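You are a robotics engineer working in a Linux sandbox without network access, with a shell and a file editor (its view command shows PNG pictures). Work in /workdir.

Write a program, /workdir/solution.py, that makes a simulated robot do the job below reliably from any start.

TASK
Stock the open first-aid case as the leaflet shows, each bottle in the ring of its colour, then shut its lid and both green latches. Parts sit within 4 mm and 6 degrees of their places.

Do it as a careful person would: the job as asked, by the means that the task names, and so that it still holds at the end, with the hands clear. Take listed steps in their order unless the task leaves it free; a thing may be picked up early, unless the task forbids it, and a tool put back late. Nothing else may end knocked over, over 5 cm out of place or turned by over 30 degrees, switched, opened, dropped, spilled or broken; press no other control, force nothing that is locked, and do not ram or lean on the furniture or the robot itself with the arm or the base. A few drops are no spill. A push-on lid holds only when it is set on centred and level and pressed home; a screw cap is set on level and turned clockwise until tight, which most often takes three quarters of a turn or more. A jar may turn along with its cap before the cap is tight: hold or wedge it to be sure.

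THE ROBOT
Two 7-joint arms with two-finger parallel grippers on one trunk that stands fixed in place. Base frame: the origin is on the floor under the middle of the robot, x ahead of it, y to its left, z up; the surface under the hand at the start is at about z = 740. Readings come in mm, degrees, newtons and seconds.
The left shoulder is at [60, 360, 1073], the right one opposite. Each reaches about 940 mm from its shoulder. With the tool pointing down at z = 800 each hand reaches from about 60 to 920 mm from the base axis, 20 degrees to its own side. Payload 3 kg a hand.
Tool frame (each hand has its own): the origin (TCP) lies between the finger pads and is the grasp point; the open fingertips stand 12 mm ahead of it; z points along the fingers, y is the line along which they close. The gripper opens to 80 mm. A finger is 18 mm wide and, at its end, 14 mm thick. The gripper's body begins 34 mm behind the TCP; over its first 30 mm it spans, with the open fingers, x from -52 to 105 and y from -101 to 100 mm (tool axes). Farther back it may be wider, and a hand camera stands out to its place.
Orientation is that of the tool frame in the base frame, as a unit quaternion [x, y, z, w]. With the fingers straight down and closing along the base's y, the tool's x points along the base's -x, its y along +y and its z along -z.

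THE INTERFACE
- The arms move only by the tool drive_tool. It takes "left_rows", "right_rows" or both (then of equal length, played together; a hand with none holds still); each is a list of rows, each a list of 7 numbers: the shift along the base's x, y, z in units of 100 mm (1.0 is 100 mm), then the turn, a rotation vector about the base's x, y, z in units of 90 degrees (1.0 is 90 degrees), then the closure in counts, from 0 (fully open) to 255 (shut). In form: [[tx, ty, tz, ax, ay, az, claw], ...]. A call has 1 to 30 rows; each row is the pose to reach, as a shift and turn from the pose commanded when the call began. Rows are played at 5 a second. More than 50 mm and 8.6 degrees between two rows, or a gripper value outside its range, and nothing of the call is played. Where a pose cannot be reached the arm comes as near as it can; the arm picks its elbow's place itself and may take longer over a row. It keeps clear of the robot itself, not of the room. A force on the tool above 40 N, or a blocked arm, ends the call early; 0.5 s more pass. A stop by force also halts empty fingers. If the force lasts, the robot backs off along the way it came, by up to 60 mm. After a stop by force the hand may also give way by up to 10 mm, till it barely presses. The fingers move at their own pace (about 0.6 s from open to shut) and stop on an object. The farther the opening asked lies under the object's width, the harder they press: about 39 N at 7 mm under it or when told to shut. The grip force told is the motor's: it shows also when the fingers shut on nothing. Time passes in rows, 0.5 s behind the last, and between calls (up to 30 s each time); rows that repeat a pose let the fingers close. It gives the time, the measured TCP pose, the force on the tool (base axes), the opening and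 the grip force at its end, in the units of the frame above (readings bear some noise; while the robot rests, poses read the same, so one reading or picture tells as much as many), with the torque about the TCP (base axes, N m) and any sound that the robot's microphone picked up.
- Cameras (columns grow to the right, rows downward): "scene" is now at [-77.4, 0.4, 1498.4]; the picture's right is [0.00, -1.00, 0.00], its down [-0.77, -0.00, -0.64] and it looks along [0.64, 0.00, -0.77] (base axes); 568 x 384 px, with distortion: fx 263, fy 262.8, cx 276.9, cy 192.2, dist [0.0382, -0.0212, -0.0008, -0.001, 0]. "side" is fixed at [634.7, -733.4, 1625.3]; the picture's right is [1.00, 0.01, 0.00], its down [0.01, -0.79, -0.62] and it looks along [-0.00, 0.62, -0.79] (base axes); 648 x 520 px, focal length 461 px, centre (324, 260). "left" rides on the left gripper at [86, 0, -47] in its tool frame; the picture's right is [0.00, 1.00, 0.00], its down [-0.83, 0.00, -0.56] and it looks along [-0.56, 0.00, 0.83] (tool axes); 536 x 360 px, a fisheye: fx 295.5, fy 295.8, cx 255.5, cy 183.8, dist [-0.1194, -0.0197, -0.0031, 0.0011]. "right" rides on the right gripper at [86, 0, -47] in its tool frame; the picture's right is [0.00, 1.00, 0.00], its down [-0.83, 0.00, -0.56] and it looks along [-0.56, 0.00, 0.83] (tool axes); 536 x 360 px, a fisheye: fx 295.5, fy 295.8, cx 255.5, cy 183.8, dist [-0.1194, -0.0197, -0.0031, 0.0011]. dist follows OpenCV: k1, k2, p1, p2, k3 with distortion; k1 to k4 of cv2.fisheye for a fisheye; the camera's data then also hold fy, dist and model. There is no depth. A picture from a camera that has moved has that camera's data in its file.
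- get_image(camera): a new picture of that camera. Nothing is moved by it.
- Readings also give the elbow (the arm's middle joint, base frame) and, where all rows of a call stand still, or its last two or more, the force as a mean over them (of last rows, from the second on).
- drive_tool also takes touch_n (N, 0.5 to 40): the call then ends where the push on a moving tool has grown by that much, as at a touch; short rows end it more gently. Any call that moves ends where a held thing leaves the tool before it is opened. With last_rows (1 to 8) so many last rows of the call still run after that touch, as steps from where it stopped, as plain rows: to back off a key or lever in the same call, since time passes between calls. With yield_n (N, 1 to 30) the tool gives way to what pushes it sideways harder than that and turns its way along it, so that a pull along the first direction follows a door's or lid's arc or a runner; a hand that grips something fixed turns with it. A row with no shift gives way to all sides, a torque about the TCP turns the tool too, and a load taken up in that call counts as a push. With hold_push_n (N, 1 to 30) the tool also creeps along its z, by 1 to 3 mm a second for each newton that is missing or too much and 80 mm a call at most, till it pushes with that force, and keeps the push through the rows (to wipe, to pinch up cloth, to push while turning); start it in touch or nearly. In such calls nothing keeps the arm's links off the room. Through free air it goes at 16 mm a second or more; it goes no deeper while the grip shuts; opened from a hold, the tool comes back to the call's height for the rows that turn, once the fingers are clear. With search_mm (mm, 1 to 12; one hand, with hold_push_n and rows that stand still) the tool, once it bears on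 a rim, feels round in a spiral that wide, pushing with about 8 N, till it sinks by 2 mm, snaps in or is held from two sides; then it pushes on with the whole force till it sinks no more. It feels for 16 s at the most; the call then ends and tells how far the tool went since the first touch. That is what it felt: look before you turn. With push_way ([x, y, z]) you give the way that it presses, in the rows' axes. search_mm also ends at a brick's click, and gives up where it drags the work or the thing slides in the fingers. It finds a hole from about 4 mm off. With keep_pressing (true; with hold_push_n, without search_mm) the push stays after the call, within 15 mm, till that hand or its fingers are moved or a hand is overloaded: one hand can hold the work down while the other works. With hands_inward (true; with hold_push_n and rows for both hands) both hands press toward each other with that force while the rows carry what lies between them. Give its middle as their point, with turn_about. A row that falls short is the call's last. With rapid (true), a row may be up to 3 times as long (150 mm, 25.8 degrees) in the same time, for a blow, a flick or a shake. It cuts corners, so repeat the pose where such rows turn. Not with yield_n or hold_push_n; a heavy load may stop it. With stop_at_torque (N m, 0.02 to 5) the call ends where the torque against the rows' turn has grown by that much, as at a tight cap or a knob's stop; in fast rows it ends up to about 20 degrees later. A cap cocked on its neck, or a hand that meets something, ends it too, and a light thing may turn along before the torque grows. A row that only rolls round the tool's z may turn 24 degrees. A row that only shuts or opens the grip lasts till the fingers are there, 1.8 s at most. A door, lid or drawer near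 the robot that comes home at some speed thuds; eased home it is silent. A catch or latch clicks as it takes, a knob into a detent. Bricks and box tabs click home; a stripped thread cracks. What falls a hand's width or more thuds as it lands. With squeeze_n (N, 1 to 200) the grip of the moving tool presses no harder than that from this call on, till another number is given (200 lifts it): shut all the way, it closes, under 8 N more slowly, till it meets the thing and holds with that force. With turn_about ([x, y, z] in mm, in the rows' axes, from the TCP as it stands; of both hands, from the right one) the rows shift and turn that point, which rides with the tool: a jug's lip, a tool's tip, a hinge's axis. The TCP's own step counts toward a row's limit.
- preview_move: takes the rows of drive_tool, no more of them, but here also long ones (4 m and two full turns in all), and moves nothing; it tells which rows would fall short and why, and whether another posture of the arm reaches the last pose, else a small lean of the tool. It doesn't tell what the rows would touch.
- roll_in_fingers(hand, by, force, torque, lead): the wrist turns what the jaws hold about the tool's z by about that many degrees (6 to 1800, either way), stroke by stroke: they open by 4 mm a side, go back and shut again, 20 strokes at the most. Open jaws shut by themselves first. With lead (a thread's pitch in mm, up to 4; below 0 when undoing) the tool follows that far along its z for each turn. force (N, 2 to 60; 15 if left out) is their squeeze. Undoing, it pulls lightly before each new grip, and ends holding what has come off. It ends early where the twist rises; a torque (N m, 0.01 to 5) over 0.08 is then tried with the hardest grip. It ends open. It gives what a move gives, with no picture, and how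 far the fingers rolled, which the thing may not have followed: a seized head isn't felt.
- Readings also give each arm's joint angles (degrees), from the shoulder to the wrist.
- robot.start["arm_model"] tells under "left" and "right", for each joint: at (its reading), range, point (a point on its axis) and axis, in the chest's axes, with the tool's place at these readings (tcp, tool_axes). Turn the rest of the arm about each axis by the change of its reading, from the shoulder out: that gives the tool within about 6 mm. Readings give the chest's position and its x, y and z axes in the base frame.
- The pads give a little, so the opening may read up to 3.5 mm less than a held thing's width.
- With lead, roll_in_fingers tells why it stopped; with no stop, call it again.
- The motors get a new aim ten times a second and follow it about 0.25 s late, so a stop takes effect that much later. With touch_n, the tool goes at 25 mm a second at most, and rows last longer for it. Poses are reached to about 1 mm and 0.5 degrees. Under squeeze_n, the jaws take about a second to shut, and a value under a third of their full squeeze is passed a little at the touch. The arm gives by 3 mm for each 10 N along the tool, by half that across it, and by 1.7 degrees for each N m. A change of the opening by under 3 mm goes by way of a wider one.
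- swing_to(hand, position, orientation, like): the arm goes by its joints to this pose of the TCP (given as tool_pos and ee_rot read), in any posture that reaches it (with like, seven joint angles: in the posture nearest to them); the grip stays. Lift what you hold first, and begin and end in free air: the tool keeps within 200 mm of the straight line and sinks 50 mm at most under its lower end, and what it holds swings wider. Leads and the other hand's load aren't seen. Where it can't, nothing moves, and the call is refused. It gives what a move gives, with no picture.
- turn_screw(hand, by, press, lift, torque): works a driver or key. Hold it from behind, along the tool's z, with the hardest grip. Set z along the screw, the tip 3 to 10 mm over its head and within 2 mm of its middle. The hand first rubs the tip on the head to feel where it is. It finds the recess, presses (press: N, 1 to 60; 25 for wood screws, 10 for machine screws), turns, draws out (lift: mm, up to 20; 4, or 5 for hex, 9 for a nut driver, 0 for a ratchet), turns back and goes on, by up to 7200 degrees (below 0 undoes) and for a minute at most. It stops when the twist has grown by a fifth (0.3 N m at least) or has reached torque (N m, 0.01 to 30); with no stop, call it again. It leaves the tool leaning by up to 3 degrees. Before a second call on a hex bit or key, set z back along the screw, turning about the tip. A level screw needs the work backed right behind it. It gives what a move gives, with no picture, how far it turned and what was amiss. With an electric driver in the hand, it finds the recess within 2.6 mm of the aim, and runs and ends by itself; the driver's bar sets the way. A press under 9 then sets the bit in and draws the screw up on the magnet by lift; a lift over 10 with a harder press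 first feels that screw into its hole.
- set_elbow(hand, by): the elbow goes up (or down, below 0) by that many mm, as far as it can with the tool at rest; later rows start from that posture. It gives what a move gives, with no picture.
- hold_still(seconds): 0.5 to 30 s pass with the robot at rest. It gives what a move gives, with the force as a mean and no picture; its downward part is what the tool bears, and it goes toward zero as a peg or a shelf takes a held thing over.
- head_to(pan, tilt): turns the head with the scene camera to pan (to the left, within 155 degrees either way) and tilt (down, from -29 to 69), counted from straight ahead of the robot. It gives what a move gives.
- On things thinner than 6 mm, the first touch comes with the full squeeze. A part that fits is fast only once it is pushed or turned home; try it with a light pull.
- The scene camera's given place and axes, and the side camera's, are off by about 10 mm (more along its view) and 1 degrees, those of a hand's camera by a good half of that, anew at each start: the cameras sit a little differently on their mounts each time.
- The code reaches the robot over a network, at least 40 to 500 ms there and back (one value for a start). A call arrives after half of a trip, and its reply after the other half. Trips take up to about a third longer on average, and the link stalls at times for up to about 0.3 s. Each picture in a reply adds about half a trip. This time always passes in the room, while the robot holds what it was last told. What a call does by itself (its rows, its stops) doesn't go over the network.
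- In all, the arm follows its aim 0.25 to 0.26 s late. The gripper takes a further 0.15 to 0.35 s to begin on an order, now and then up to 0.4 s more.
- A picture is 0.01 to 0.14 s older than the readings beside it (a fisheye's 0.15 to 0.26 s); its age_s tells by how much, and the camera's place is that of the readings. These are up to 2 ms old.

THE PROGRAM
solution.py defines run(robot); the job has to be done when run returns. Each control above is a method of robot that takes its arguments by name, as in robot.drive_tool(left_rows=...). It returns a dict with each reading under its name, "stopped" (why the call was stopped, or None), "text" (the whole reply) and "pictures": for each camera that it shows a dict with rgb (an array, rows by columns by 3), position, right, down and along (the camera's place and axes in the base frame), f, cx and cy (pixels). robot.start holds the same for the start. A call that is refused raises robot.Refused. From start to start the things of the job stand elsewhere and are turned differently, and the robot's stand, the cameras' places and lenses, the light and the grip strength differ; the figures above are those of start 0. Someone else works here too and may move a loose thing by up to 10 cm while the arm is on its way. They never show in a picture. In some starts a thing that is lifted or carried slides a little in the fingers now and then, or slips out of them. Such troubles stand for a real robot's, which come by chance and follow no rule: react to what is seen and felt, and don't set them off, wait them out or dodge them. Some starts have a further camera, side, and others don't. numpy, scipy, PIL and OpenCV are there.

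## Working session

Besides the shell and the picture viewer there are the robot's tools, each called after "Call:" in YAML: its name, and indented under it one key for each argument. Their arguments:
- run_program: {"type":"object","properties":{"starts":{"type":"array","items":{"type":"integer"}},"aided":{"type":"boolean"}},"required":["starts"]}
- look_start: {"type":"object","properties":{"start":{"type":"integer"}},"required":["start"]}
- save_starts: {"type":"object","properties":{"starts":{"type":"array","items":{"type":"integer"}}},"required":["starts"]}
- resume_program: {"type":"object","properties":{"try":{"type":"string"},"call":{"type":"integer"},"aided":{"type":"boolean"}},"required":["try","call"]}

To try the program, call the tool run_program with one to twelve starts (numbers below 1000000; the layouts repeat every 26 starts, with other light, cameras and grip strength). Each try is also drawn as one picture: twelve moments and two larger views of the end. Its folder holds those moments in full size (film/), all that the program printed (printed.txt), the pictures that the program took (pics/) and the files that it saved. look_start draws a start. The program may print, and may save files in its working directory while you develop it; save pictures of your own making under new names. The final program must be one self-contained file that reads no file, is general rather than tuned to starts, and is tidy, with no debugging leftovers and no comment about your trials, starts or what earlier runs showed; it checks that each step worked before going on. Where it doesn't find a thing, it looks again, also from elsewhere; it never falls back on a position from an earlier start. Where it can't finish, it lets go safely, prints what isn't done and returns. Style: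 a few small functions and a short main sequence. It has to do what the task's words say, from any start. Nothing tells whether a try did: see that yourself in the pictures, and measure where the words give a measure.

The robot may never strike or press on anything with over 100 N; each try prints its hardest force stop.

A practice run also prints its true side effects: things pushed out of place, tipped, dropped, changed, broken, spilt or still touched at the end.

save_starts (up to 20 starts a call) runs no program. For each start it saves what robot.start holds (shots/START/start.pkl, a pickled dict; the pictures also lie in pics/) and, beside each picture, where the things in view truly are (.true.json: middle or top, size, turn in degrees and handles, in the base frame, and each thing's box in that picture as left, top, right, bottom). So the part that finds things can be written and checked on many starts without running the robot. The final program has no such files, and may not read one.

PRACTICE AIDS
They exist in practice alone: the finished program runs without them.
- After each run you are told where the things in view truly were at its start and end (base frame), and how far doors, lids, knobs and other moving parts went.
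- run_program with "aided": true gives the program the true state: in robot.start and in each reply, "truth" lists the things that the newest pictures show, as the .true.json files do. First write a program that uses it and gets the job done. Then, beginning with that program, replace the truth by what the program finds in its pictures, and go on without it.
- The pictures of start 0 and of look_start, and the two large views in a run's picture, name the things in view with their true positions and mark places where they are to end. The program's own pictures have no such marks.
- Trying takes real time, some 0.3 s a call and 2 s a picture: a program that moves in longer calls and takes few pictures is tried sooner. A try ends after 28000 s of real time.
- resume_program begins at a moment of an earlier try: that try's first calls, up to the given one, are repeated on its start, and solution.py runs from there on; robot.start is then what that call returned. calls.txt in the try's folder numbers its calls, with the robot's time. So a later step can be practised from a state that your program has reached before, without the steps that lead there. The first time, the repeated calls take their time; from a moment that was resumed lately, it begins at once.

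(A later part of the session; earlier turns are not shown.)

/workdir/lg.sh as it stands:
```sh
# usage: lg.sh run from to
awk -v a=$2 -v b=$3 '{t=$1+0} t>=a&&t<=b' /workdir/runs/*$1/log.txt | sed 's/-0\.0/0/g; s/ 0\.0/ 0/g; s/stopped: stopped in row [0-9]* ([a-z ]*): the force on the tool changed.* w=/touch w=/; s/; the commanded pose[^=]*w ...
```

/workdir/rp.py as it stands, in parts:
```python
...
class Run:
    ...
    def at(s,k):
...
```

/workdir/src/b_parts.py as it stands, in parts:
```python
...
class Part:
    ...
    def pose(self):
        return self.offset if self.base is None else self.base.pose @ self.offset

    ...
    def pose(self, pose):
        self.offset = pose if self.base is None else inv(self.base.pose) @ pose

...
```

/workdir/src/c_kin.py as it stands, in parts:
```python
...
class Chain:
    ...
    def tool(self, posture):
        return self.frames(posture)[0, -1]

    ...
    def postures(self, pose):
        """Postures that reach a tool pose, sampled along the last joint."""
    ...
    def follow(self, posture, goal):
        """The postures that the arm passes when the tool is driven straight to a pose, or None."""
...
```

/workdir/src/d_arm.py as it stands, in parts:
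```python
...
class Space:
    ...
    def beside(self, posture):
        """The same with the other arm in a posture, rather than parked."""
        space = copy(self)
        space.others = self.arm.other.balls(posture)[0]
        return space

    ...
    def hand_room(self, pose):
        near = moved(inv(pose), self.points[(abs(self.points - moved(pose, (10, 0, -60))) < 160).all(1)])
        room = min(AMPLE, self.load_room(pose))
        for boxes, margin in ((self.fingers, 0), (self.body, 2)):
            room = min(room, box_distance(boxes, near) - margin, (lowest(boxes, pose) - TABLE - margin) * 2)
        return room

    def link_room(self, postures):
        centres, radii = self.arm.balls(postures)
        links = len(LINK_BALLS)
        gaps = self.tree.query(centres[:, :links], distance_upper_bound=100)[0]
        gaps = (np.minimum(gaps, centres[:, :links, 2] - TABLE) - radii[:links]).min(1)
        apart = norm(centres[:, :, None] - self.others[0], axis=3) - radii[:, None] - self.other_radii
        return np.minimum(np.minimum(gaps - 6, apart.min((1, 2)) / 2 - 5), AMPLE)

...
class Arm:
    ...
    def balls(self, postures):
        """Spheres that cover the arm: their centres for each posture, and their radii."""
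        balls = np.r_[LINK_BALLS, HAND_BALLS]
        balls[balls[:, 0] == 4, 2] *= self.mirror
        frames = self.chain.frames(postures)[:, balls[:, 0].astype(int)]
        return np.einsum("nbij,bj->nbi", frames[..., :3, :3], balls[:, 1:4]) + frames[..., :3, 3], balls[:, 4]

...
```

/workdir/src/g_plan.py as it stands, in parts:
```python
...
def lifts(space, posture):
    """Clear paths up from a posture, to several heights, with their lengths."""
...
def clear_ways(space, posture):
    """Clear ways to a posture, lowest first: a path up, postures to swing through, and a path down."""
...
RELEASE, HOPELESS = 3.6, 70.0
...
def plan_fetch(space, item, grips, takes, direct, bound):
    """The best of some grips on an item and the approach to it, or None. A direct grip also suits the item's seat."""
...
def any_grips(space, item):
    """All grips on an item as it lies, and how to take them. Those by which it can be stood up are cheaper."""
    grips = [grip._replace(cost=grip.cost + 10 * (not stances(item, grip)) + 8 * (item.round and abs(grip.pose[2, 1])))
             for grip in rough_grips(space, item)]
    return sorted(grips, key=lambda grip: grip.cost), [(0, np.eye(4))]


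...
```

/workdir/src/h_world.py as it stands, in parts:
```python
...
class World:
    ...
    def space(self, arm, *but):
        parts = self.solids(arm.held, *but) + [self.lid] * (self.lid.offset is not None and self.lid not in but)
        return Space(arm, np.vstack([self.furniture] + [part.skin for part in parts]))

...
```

```bash
cd /workdir && awk '$2>1088 && $2<1116' runs/029_start61/calls.txt | cut -c1-200; cat > t15.py <<'E'
from rp import *
R=Run('029_start61');w,p,V=R.at(176);a=w.arms[1];s=w.space(a,p);print(a.posture,a.other.posture,a.chain.low,a.chain.high)
g,ap=plan_fetch(s,p,*any_grips(s,p),False,HOPELESS);a.width=49
up,stops,down=next(clear_ways(w.space(a),ap.postures[0]));print(up[[0,-1]],'\n',stops,'\n',down[[-1,0]])
E
python t15.py; grep -c refused runs/02[89]*/log.txt | tr '\n' ' '
```

```text
559 1088.2 s drive_tool
560 1089.5 s hold_still
561 1089.8 s get_image
562 1094.1 s drive_tool
563 1097.7 s drive_tool
564 1099.9 s swing_to
565 1102.2 s swing_to
566 1104.5 s swing_to
567 1107.8 s drive_tool
568 1109.0 s drive_tool
569 1110.4 s hold_still
570 1110.7 s get_image
571 1114.3 s drive_tool
[  22.8   -0.3   26.1  139.8   -5.    49.9 -195.7] [ -5.  -51.6   0.5 138.6   0.3  93.   -4.7] [-164.  -99. -164.    6. -164.  -33. -209.] [164.  99. 164. 174. 164. 179. 119.]
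[[  22.8    -0.3    26.1   139.8    -5.     49.9  -195.7 ]
 [  22.92  -16.09   23.17  115.17    1.65   88.72 -203.51]] 
 [[ -20.98   -1.7    57.88  114.35   -1.71   90.   -175.9 ]
 [ -64.88   12.7    92.59  113.53   -5.06   91.27 -148.3 ]
 [-108.78   27.1   127.3   112.71   -8.42   92.55 -120.69]] 
 [[-108.78   27.1   127.3   112.71   -8.42   92.55 -120.69]
 [ -57.59   22.19   62.63  140.64  -14.9    41.49 -126.68]]
runs/028_start59/log.txt:0 runs/028_start61/log.txt:0 runs/028_start66/log.txt:0 runs/028_start67/log.txt:0 runs/028_start68/log.txt:0 runs/028_start69/log.txt:4 runs/028_start70/log.txt:0 runs/028_start71/log.txt:0 runs/028_start73/log.txt:0 runs/028_start74/log.txt:0 runs/028_start75/log.txt:0 runs/028_start76/log.txt:0 runs/029_start54/log.txt:0 runs/029_start55/log.txt:0 runs/029_start56/log.txt:0 runs/029_start58/log.txt:0 runs/029_start61/log.txt:0 runs/029_start62/log.txt:3 runs/029_start63/log.txt:0 runs/029_start64/log.txt:8 runs/029_start65/log.txt:0 runs/029_start72/log.txt:0 runs/029_start77/log.txt:0 runs/029_start79/log.txt:0 
```

```bash
cd /workdir && cat >> t15.py <<'E'
print(down[::3].round());d=a.chain.follow(down[-1],a.chain.tool(down[0]));print(d[-1], len(down))
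for e in ([3,0,-3,0,0,0,0],[-3,0,3,0,0,0,0]): print(a.chain.follow(a.chain.follow(down[-1]+e,a.chain.tool(down[-1]))[-1],a.chain.tool(down[0]))[-1])
E
python t15.py | tail -14
```

```text
[[ -58.   22.   63.  141.  -15.   41. -127.]
 [ -66.   17.   72.  141.   -8.   46. -131.]
 [ -80.   10.   87.  140.    1.   51. -137.]
 [ -97.   13.  105.  138.   -2.   56. -133.]
 [-103.   18.  112.  136.   -7.   62. -129.]
 [-106.   22.  116.  133.   -9.   67. -126.]
 [-108.   25.  120.  130.  -10.   72. -124.]
 [-109.   26.  123.  127.  -10.   78. -123.]
 [-109.   27.  125.  123.  -10.   83. -122.]
 [-109.   28.  126.  118.   -9.   88. -121.]
 [-109.   27.  127.  113.   -8.   93. -121.]]
[ -55.96   21.02   61.18  140.73  -12.97   41.19 -128.08] 31
[ -57.15   21.86   62.24  140.66  -14.36   41.4  -127.07]
[-109.46  -21.37  118.85  138.57   39.63   49.86 -165.87]
```

```bash
cd /workdir && sh lg.sh 029_start64 1626 1700 250 | cut -c1-200 | head -12; cat > t15.py <<'E'
from rp import *
R=Run('029_start64')
for k in (316,317,330):
  w,p,V=R.at(k)
  for a in w.arms:
    s=w.space(a).beside(a.other.posture);c,r=a.balls(a.posture[None])
    print(k,a.side,a.posture,a.pose[:3,3],s.link_room(a.posture[None]),s.hand_room(a.pose),[h for h,_ in lifts(s,a.posture)],(s.tree.query(c[0])[0]-r).round()[:8])
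E
python t15.py
```

```text
1627s #317 TROUBLE case there is no clear way for the arm
1627s #318 TROUBLE case there is no clear way for the arm
1665s heard: click
1666s #319 latch case left 5.46 1 [-0.5 -0.1 -0.6 0.1 0 0.1]
1671s #320 refused left [54.3 54.3 21.4 64.2 -23.9 104.3 -186.7] [80.3 49.0 -6.9 76.3 -11.3 91.9 -91.5] it found no way there; nothing moved
1671s #321 refused left [54.3 54.3 21.4 64.2 -23.9 104.3 -186.7] [80.7 48.0 -7.8 75.1 -12.1 93.8 -91.5] it found no way there; nothing moved
1675s #322 refused left [55.3 50.7 20.1 62.6 -22.2 108.8 -188.3] [80.8 45.9 -7.5 73.9 -11.7 97.0 -92.2] it found no way there; nothing moved
1675s #323 refused left [55.3 50.7 20.1 62.6 -22.2 108.8 -188.3] [66.9 44.6 12.0 75.0 -16.3 102.7 -47.7] it found no way there; nothing moved
1684s #324 refused left [45.8 53.7 45.4 73.5 -36.3 109.6 -35.7] [78.6 38.5 3.9 87.3 -10.5 96.6 92.9] it found no way there; nothing moved
1692s #325 refused left [35.4 81.2 90.7 70.3 -69.1 136.0 12.2] [44.0 68.9 61.8 72.6 -54.1 107.3 18.7] it found no way there; nothing moved
1700s #326 TROUBLE case there is no clear way for the arm
316 left [ -4.6 -51.7   0.2 138.6   0.1  93.   -4.6] [ 330.1  380.1 1229.9] [25.] 25.0 [0, 50] [136. 172. 185. 141. 142. 135. 158. 209.]
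316 right [  19.4  -17.3    0.4  134.7   -2.2   61.7 -116.4] [ 489.8 -211.2 1090.1] [25.] 25.0 [0, 50, 110, 180] [309. 307. 364. 256. 349. 379. 389. 393.]
317 left [ -4.6 -51.6   0.2 138.6   0.2  93.   -4.6] [ 330.1  380.  1229.9] [25.] 25.0 [0, 50] [136. 171. 185. 141. 142. 135. 158. 209.]
317 right [ -5.2 -51.7   0.7 138.6   0.4  93.   -4.7] [ 329.9 -379.8 1229.8] [25.] 25.0 [0, 50] [268. 243. 292. 183. 258. 288. 301. 311.]
330 left [ 34.1  80.9  91.2  72.3 -68.1 136.1  13.5] [ 214.5 -187.6  956.4] [18.98] 25.0 [0, 100, 230, 300] [190. 251. 261. 156. 194. 195. 217. 254.]
330 right [ -5.2 -51.6   0.6 138.5   0.3  93.   -4.8] [ 330.  -380.2 1230.1] [18.98] 25.0 [0, 50] [268. 243. 292. 183. 259. 288. 301. 311.]
```

```bash
cd /workdir && wc -l src/* && cat mk.sh && cat ed.py && cat rp.py
```

```text
    93 src/a_geometry.py
   290 src/b_parts.py
    87 src/c_kin.py
   209 src/d_arm.py
   198 src/e_view.py
   173 src/f_find.py
   280 src/g_plan.py
   306 src/h_world.py
    79 src/i_way.py
   451 src/j_handle.py
   161 src/k_stock.py
   105 src/l_shut.py
    77 src/m_main.py
  2509 total
cd /workdir; cat src/*.py z_dev.py > solution.py; python -c "import ast;ast.parse(open('solution.py').read())"; python -m pyflakes solution.py 2>/dev/null | head
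import glob
def sub(f,a,b,n=1):
    p=glob.glob(f'/workdir/src/{f}_*.py')[0] if len(f)==1 else f;s=open(p).read()
    assert s.count(a)==n,(f,s.count(a),a[:60])
    open(p,'w').write(s.replace(a,b))
def fun(f,name,new):
    "replace a top-level def"
    import re
    p=glob.glob(f'/workdir/src/{f}_*.py')[0];s=open(p).read()
    m=re.search(r'^def '+name+r'\(.*?(?=^\S|\Z)',s[0:],re.S|re.M) ;i=m.start();m2=re.search(r'\n\n\n(?=\S|\Z)|\n\n\Z|\Z',s[i:])
    j=i+m2.end();open(p,'w').write(s[:i]+(new.strip('\n')+'\n\n\n' if new.strip() else '')+s[j:])
from dev import *
class Run:
    def __init__(s,name):
        s.dir=sorted(glob.glob(f'/workdir/runs/*{name}'))[-1];s.d=pickle.load(open(s.dir+'/rec.pkl','rb'));s.rec=s.d['rec']
        s.w=World(types.SimpleNamespace(start=s.d['start']));s.w.furniture=s.d['furniture'];s.w.worktop=s.d['worktop']
        s.parts=[s.w.case,s.w.rack,s.w.lid,*s.w.latches,*s.w.items];s.arms={a.side:a for a in s.w.arms}
    def view(s,m):
        a=s.arms[m['side']];o=a.other;keep=a.pose,a.width,o.pose,o.width;a.pose,a.width=m['pose'],m['width'];o.pose,o.width=m.get('other',(o.pose,o.width));v=View(m['pic'],a);a.pose,a.width,o.pose,o.width=keep;return v
    def at(s,k):
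        r=s.rec[k];w=s.w
        for a,(q,T,wd,m,wh) in zip(w.arms,r['arms']): a.posture,a.pose,a.aim,a.width,a.mount,a.white,a.held=q,T,T,wd,m,wh,None
        for p,T,l in zip(s.parts,r['poses'],r['lost']): p.base,p.offset,p.lost=None,T,l
        for p,b in zip(s.parts,r['bases']):
            if b is not None:
                p.put_on(s.arms[b] if isinstance(b,str) else s.parts[b])
                if isinstance(b,str): s.arms[b].held=p
        w.lid_angle,w.latch_angles=r['lid']
        for it in w.items: it.check_seat()
        return w,s.parts[r['idx']],[s.view(m) for m in r['views']]
    def moves(s,tol=2.5):
        last={}
        for r in s.rec:
            for t in r['truth'] or []:
                if 'roll' in t['name'] or 'gauze' in t['name']: continue
                n=t['name'];c=np.array(t['centre'])
                if n in last and norm(c-last[n])>tol and n.split()[-2] not in r['line'] or n in last and 'case' in n and norm(c-last[n])>tol: print('  ',r['line'][:32],'|',n,c-last[n])
                last[n]=c
```

```bash
cd /workdir && cat src/c_kin.py src/d_arm.py
```

```text
# ---------------------------------------------------------------- the arms' geometry

LINKS = [(0, 0, 0), (0, 0, -90), (0, 316, 90), (82.5, 0, 90), (-82.5, 384, -90), (0, 0, 90), (88, 0, 90)]
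LINK_POSES = [turn(x=twist) @ shift(length, 0, offset) for length, offset, twist in LINKS]
FLANGE_TO_TOOL = shift(z=207) @ turn(z=180)


def joint_pose(index, radians):
    """The poses of a link in the frame of the one before, for an array of joint angles."""
    spin = np.tile(np.eye(4), (len(radians), 1, 1))
    spin[:, 0, 0] = spin[:, 1, 1] = np.cos(radians)
    spin[:, 1, 0], spin[:, 0, 1] = np.sin(radians), -np.sin(radians)
    return LINK_POSES[index] @ spin


class Chain:
    """Forward and inverse kinematics of one arm. A posture is seven angles as the robot reads them."""

    def __init__(self, start, side):
        model = start["arm_model"][side]
        mirror = 1 if side == "right" else -1
        self.signs = np.array([mirror, 1, mirror, -1, mirror, -1, mirror])
        self.zeros = np.array([0, 0, 0, 0, 0, 180, 0])
        self.shoulder = np.add(start["chest position"], model["point"][0]).round()
        self.low, self.high = np.array(model["range"]).T

    def frames(self, postures):
        """The poses of the seven links and the tool, for each posture."""
        radians = np.radians(np.atleast_2d(postures) * self.signs + self.zeros)
        poses = [shift(*self.shoulder)]
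        for index in range(7):
            poses.append(poses[-1] @ joint_pose(index, radians[:, index]))
        return np.stack(poses[1:] + [poses[-1] @ FLANGE_TO_TOOL], axis=1)

    def tool(self, posture):
        return self.frames(posture)[0, -1]

    def slack(self, postures):
        """How far the joint nearest to its end is from it."""
        return np.minimum(postures - self.low, self.high - postures).min(axis=-1)

    def postures(self, pose):
        """Postures that reach a tool pose, sampled along the last joint."""
        roll = np.radians(np.tile(np.arange(self.low[6], self.high[6], 4.0), 2) * self.signs[6])
        wrist = pose @ inv(FLANGE_TO_TOOL) @ inv(joint_pose(6, roll))
        back = (inv(wrist) @ np.r_[self.shoulder, 1])[:, :3]
        upper, fore = np.hypot(316, 82.5), np.hypot(384, 82.5)
        with np.errstate(invalid="ignore"):
            bend = np.arccos(((back ** 2).sum(1) - upper ** 2 - fore ** 2) / (2 * upper * fore))
            elbow = -bend - np.arctan2(82.5, 316) - np.arctan2(82.5, 384)
            across = 82.5 - 82.5 * np.cos(elbow) - 316 * np.sin(elbow)
            along = 82.5 * np.sin(elbow) - 316 * np.cos(elbow) - 384
            twist = np.arcsin(back[:, 2] / across)
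        twist[len(twist) // 2:] = np.pi - twist[len(twist) // 2:]
        nod = np.arctan2(along, across * np.cos(twist)) - np.arctan2(back[:, 1], back[:, 0])
        lower = joint_pose(3, elbow) @ joint_pose(4, twist) @ joint_pose(5, nod)
        top = wrist[:, :3, :3] @ lower[:, :3, :3].transpose(0, 2, 1)
        first = np.c_[np.arctan2(top[:, 1, 2], top[:, 0, 2]), np.arccos(np.clip(top[:, 2, 2], -1, 1)),
                      np.arctan2(top[:, 2, 1], -top[:, 2, 0]), elbow, twist, nod, roll]
        second = first * [1, -1, 1, 1, 1, 1, 1] + [np.pi, 0, np.pi, 0, 0, 0, 0]
        found = (np.degrees(np.r_[first, second]) - self.zeros) * self.signs
        found = (found[np.isfinite(found).all(1)] - self.low) % 360 + self.low
        return found[self.slack(found) > 3]

    def follow(self, posture, goal):
        """The postures that the arm passes when the tool is driven straight to a pose, or None."""
        start = self.tool(posture)
        whole = step_to(start, goal)
        count = int(max(norm(whole[:3]) / 12, norm(whole[3:]) / 4)) + 1
        path = [np.array(posture, float)]
        for share in np.arange(1, count + 1) / count:
            posture, aim = path[-1], nudged(start, whole * share)
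            for _ in range(8):
                frames = self.frames(posture)[0]
                miss = step_to(frames[-1], aim)
                if norm(miss) < 0.3:
                    break
                axes = frames[:7, :3, 2] * self.signs[:, None]
                levers = np.cross(axes, frames[-1, :3, 3] - frames[:7, :3, 3]) / 1000
                change = np.linalg.pinv(np.c_[levers, axes].T) @ np.r_[np.degrees(miss[:3] / 1000), miss[3:]]
                posture = posture + change / max(1, abs(change).max() / 8)
            if norm(miss) > 0.5 or self.slack(posture) < 1.5:
                return None
            path.append(posture)


# ---------------------------------------------------------------- moving an arm

CAMERA = shift(85.8, 0, -47.25) @ turn(y=-34.21) @ turn(z=90)
LINK_BALLS = np.array([                       # link, centre, radius; for the right arm
    (2, 0, 0, -200, 62), (2, 0, 0, -90, 62), (3, 0, 0, 55, 64), (3, 0, 0, -55, 64), (3, -82, 90, 0, 62),
    (4, 0, 0, -235, 58), (4, 0, 25, -180, 56), (4, 0, 70, -135, 46), (4, 0, 88, -88, 42),
    (4, 0, 85, -42, 48), (4, 0, 72, 0, 56), (5, 0, 0, -17, 53), (5, 0, 0, 17, 53), (5, 45, 0, 0, 52),
    (5, 88, 38, 0, 52), (6, 0, 0, 15, 48), (6, 0, 0, 70, 54)], float)
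HAND_BALLS = [(7, 0, 62, -70, 62), (7, 0, -62, -70, 62), (7, 0, 0, -40, 68), (7, 90, 0, -62, 36)]
HAND_BOXES = np.array([                       # x, y and z ranges in the tool frame
    (-20, 20, -102, 102, -62, -34), (-26, 26, -104, 104, -118, -62), (-34, 34, -90, 90, -148, -108),
    (-52, -20, -17, 17, -82, -43), (20, 80, -6, 6, -100, -66)], float)
CAMERA_BOX = np.array((74, 112, -14, 14, -84, -47), float)
FINGER_BOXES = np.array([(-9, 9, 0, 14, -6, 12), (-9.5, 9.5, 4, 17.5, -11, -6), (-10, 10, 4, 22, -17, -11),
                         (-11, 11, 4, 26.5, -34, -17)])
MAST = np.array(list(product((-200, -170, -140), (-40, -20, 0, 20, 40), range(740, 1500, 20))))
AMPLE = 25.0
FELL_SHORT = "the arm fell short"


def box_distance(boxes, points):
    """The least distance between any of the boxes and any of the points; negative inside."""
    low, high, points = boxes.T[0::2, :, None], boxes.T[1::2, :, None], np.ascontiguousarray(points.T)
    points = points.compress(((points > low.min(1) - 28) & (points < high.max(1) + 28)).all(0), axis=1)[:, None]
    beyond = np.maximum(low - points, points - high)
    return (norm(np.maximum(beyond, 0), axis=0) + np.minimum(beyond.max(0), 0)).min(initial=np.inf)


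def finger_boxes(opening):
    one = FINGER_BOXES + np.array([0, 0, 1, 1, 0, 0]) * opening / 2
    return np.r_[one, one[:, [0, 1, 3, 2, 4, 5]] * [1, 1, -1, -1, 1, 1]]


def lowest(boxes, pose):
    """The height of the lowest corner of some boxes at a pose."""
    return np.minimum(boxes[:, 0::2] * pose[2, :3], boxes[:, 1::2] * pose[2, :3]).sum(1).min() + pose[2, 3]


@cache
def hand_shape(opening):
    boxes = np.r_[HAND_BOXES, finger_boxes(opening), [CAMERA_BOX]].reshape(-1, 3, 2)
    return Shape(*[block("plain", x.mean(), y.mean(), z, np.ptp(x) / 2, np.ptp(y) / 2) for x, y, z in boxes], spacing=10)


class Space:
    """The obstacles around one arm, as points. Room is the clearance, less a margin for the coarser parts.
    Only so many ways are tried in one space."""

    def __init__(self, arm, points):
        self.arm, self.points = arm, np.asfortranarray(np.r_[points, MAST])
        self.tree = cKDTree(self.points, balanced_tree=False)
        self.fingers = finger_boxes(arm.width)
        self.load = moved(arm.held.offset, arm.held.shape.skin[::3]) if arm.held else ()
        self.body = np.r_[HAND_BOXES, [CAMERA_BOX + np.repeat(arm.mount[:3, 3] - CAMERA[:3, 3], 2)]]
        self.others, self.other_radii = arm.other.balls(arm.other.parked)
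        self.patience = repeat(True, 2500)

    def beside(self, posture):
        """The same with the other arm in a posture, rather than parked."""
        space = copy(self)
        space.others = self.arm.other.balls(posture)[0]
        return space

    def with_hand(self, opening, load=()):
        space = copy(self)
        space.fingers, space.load = finger_boxes(opening), load
        return space

    def clears(self, points, by=2):
        """Whether the hand keeps off some points in its own frame."""
        return box_distance(self.fingers, points) > by and box_distance(self.body, points) > by

    def load_room(self, pose):
        if not len(self.load):
            return AMPLE
        points = moved(pose, self.load)
        return min(self.tree.query(points, distance_upper_bound=AMPLE + 5)[0].min(), points[:, 2].min() - TABLE) - 4

    def hand_room(self, pose):
        near = moved(inv(pose), self.points[(abs(self.points - moved(pose, (10, 0, -60))) < 160).all(1)])
        room = min(AMPLE, self.load_room(pose))
        for boxes, margin in ((self.fingers, 0), (self.body, 2)):
            room = min(room, box_distance(boxes, near) - margin, (lowest(boxes, pose) - TABLE - margin) * 2)
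        return room

    def link_room(self, postures):
        centres, radii = self.arm.balls(postures)
        links = len(LINK_BALLS)
        gaps = self.tree.query(centres[:, :links], distance_upper_bound=100)[0]
        gaps = (np.minimum(gaps, centres[:, :links, 2] - TABLE) - radii[:links]).min(1)
        apart = norm(centres[:, :, None] - self.others[0], axis=3) - radii[:, None] - self.other_radii
        return np.minimum(np.minimum(gaps - 6, apart.min((1, 2)) / 2 - 5), AMPLE)

    def room(self, postures, enough=0.0):
        """The least room along a path; the search ends early once it is under enough."""
        room = self.link_room(postures).min()
        for pose in self.arm.chain.frames(postures)[:, -1]:
            if room < enough:
                break
            room = min(room, self.hand_room(pose))
        return room


class Arm:
    """One arm with its gripper and camera."""

    def __init__(self, robot, side):
        self.robot, self.side, self.other = robot, side, None
        self.chain = Chain(robot.start, side)
        self.mirror, self.shunned, self.chance = self.chain.signs[0], [], np.random.default_rng(0)
        self.parked = min(self.chain.postures(shift(330, -380 * self.mirror, 1230) @ downward()), key=self.awkwardness)
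        self.mount, self.white = CAMERA, None
        self.claw, self.held, self.clicks = 0.0, None, 0
        self.read(robot.start)
        self.aim = self.pose

    def read(self, reply):
        self.posture = np.array(reply[self.side + "_joint angles"], float)
        self.pose = shift(*reply[self.side + "_tool_pos"])
        self.pose[:3, :3] = Rotation.from_quat(reply[self.side + "_ee_rot"]).as_matrix()
        self.width = reply[self.side + "_gripper_width"]

    def note(self, reply):
        """Takes over a reply's readings and tells why the call was stopped, if it was."""
        self.read(reply)
        self.other.read(reply)
        self.clicks += "click" in str(reply.get("heard"))
        return reply["stopped"]

    def balls(self, postures):
        """Spheres that cover the arm: their centres for each posture, and their radii."""
        balls = np.r_[LINK_BALLS, HAND_BALLS]
        balls[balls[:, 0] == 4, 2] *= self.mirror
        frames = self.chain.frames(postures)[:, balls[:, 0].astype(int)]
        return np.einsum("nbij,bj->nbi", frames[..., :3, :3], balls[:, 1:4]) + frames[..., :3, 3], balls[:, 4]

    def awkwardness(self, postures):
        """Grows with a low elbow, a folded wrist, a stretched arm, joints near their ends, and where the robot has balked."""
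        postures = np.atleast_2d(postures)
        first, _, third, elbow, twist, nod, _ = postures.T
        return ((abs(first) + abs(third)) / 60 + abs(twist) / 45 + np.maximum(20 - self.chain.slack(postures), 0) / 4
                + np.maximum(50 - elbow, 0) / 6 + np.maximum(nod - 125, 0) / 5 + np.maximum(abs(twist) - 100, 0) / 6
                + sum(15 * (abs(postures - shunned).max(1) < 20) for shunned in self.shunned))

    def drive(self, *goals, pace=30.0, rest=0, **options):
        """Moves the tool in straight lines through poses, by pace mm a row. Tells why it stopped early."""
        poses, last = [], self.aim
        for goal in goals:
            step = step_to(last, goal)
            count = int(max(norm(step[:3]) / pace, norm(step[3:]) / min(7, pace * 0.6))) + 1
            poses += [nudged(last, step * share) for share in np.arange(1, count + 1) / count]
            last = goal
        poses += [last] * rest
        for first in range(0, len(poses), 30):
            batch = poses[first:first + 30]
            rows = [(step_to(self.aim, pose) / np.repeat([100, 90], 3)).tolist() + [self.claw] for pose in batch]
            stopped = self.note(self.robot.drive_tool(**{self.side + "_rows": rows}, **options))
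            if stopped or norm(step_to(self.pose, batch[-1])) > 8:
                self.aim = nearest_on([self.aim] + batch, self.pose) if "row's line" in str(stopped) else self.pose
                return stopped or FELL_SHORT
            self.aim = batch[-1]
        return None

    def move(self, *goals, **options):
        """Like drive, for a way that should be free."""
        stopped = self.drive(*goals, **options)
        if stopped:
            raise (Balked if stopped is FELL_SHORT else Trouble)(f"a move was stopped: {stopped}")

    def jaws(self, opening, squeeze=200):
        self.claw = float(np.clip(255 * (1 - opening / 80), 0, 255))
        self.drive(rest=4, squeeze_n=squeeze)

    def swing(self, posture, insist):
        """Goes to a posture by the joints. Where the robot refuses that, insisting takes the tool the same way by rows."""
        pose = self.chain.tool(posture)
        try:
            stopped = self.note(self.robot.swing_to(
                hand=self.side, position=pose[:3, 3].tolist(), like=posture.tolist(),
                orientation=Rotation.from_matrix(pose[:3, :3]).as_quat().tolist()))
        except self.robot.Refused as refusal:
            log("refused", Part(self.side, None), [], self.posture, posture, str(refusal))
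            if not insist:
                raise Balked(str(refusal)) from refusal
            self.move(*self.chain.frames(np.linspace(self.posture, posture, 12)[1:])[:, -1], pace=15)
            return
        self.aim = self.pose if stopped else pose
        if stopped:
            raise Trouble(f"a swing was stopped: {stopped}")

    def weigh(self):
        """The force and the torque on the resting tool."""
        replies = [self.robot.hold_still(seconds=0.5) for _ in range(3)]
        self.note(replies[-1])
        return np.mean([(reply[self.side + "_mean force"], reply[self.side + "_ft_torque"]) for reply in replies], axis=0)

    def look(self):
        self.note(self.robot.hold_still(seconds=0.5))
        view = View(self.robot.get_image(camera=self.side)["pictures"][self.side], self)
        self.pose = view.tool
        return view

    def looking(self, target, yaw, dip, distance):
        """The tool pose from which the camera looks at a point, toward yaw and down by dip."""
        pose = downward(yaw, 55.8 - dip)
        pose[:3, 3] = target - moved(pose @ self.mount, (0, 0, distance))
        return pose
```

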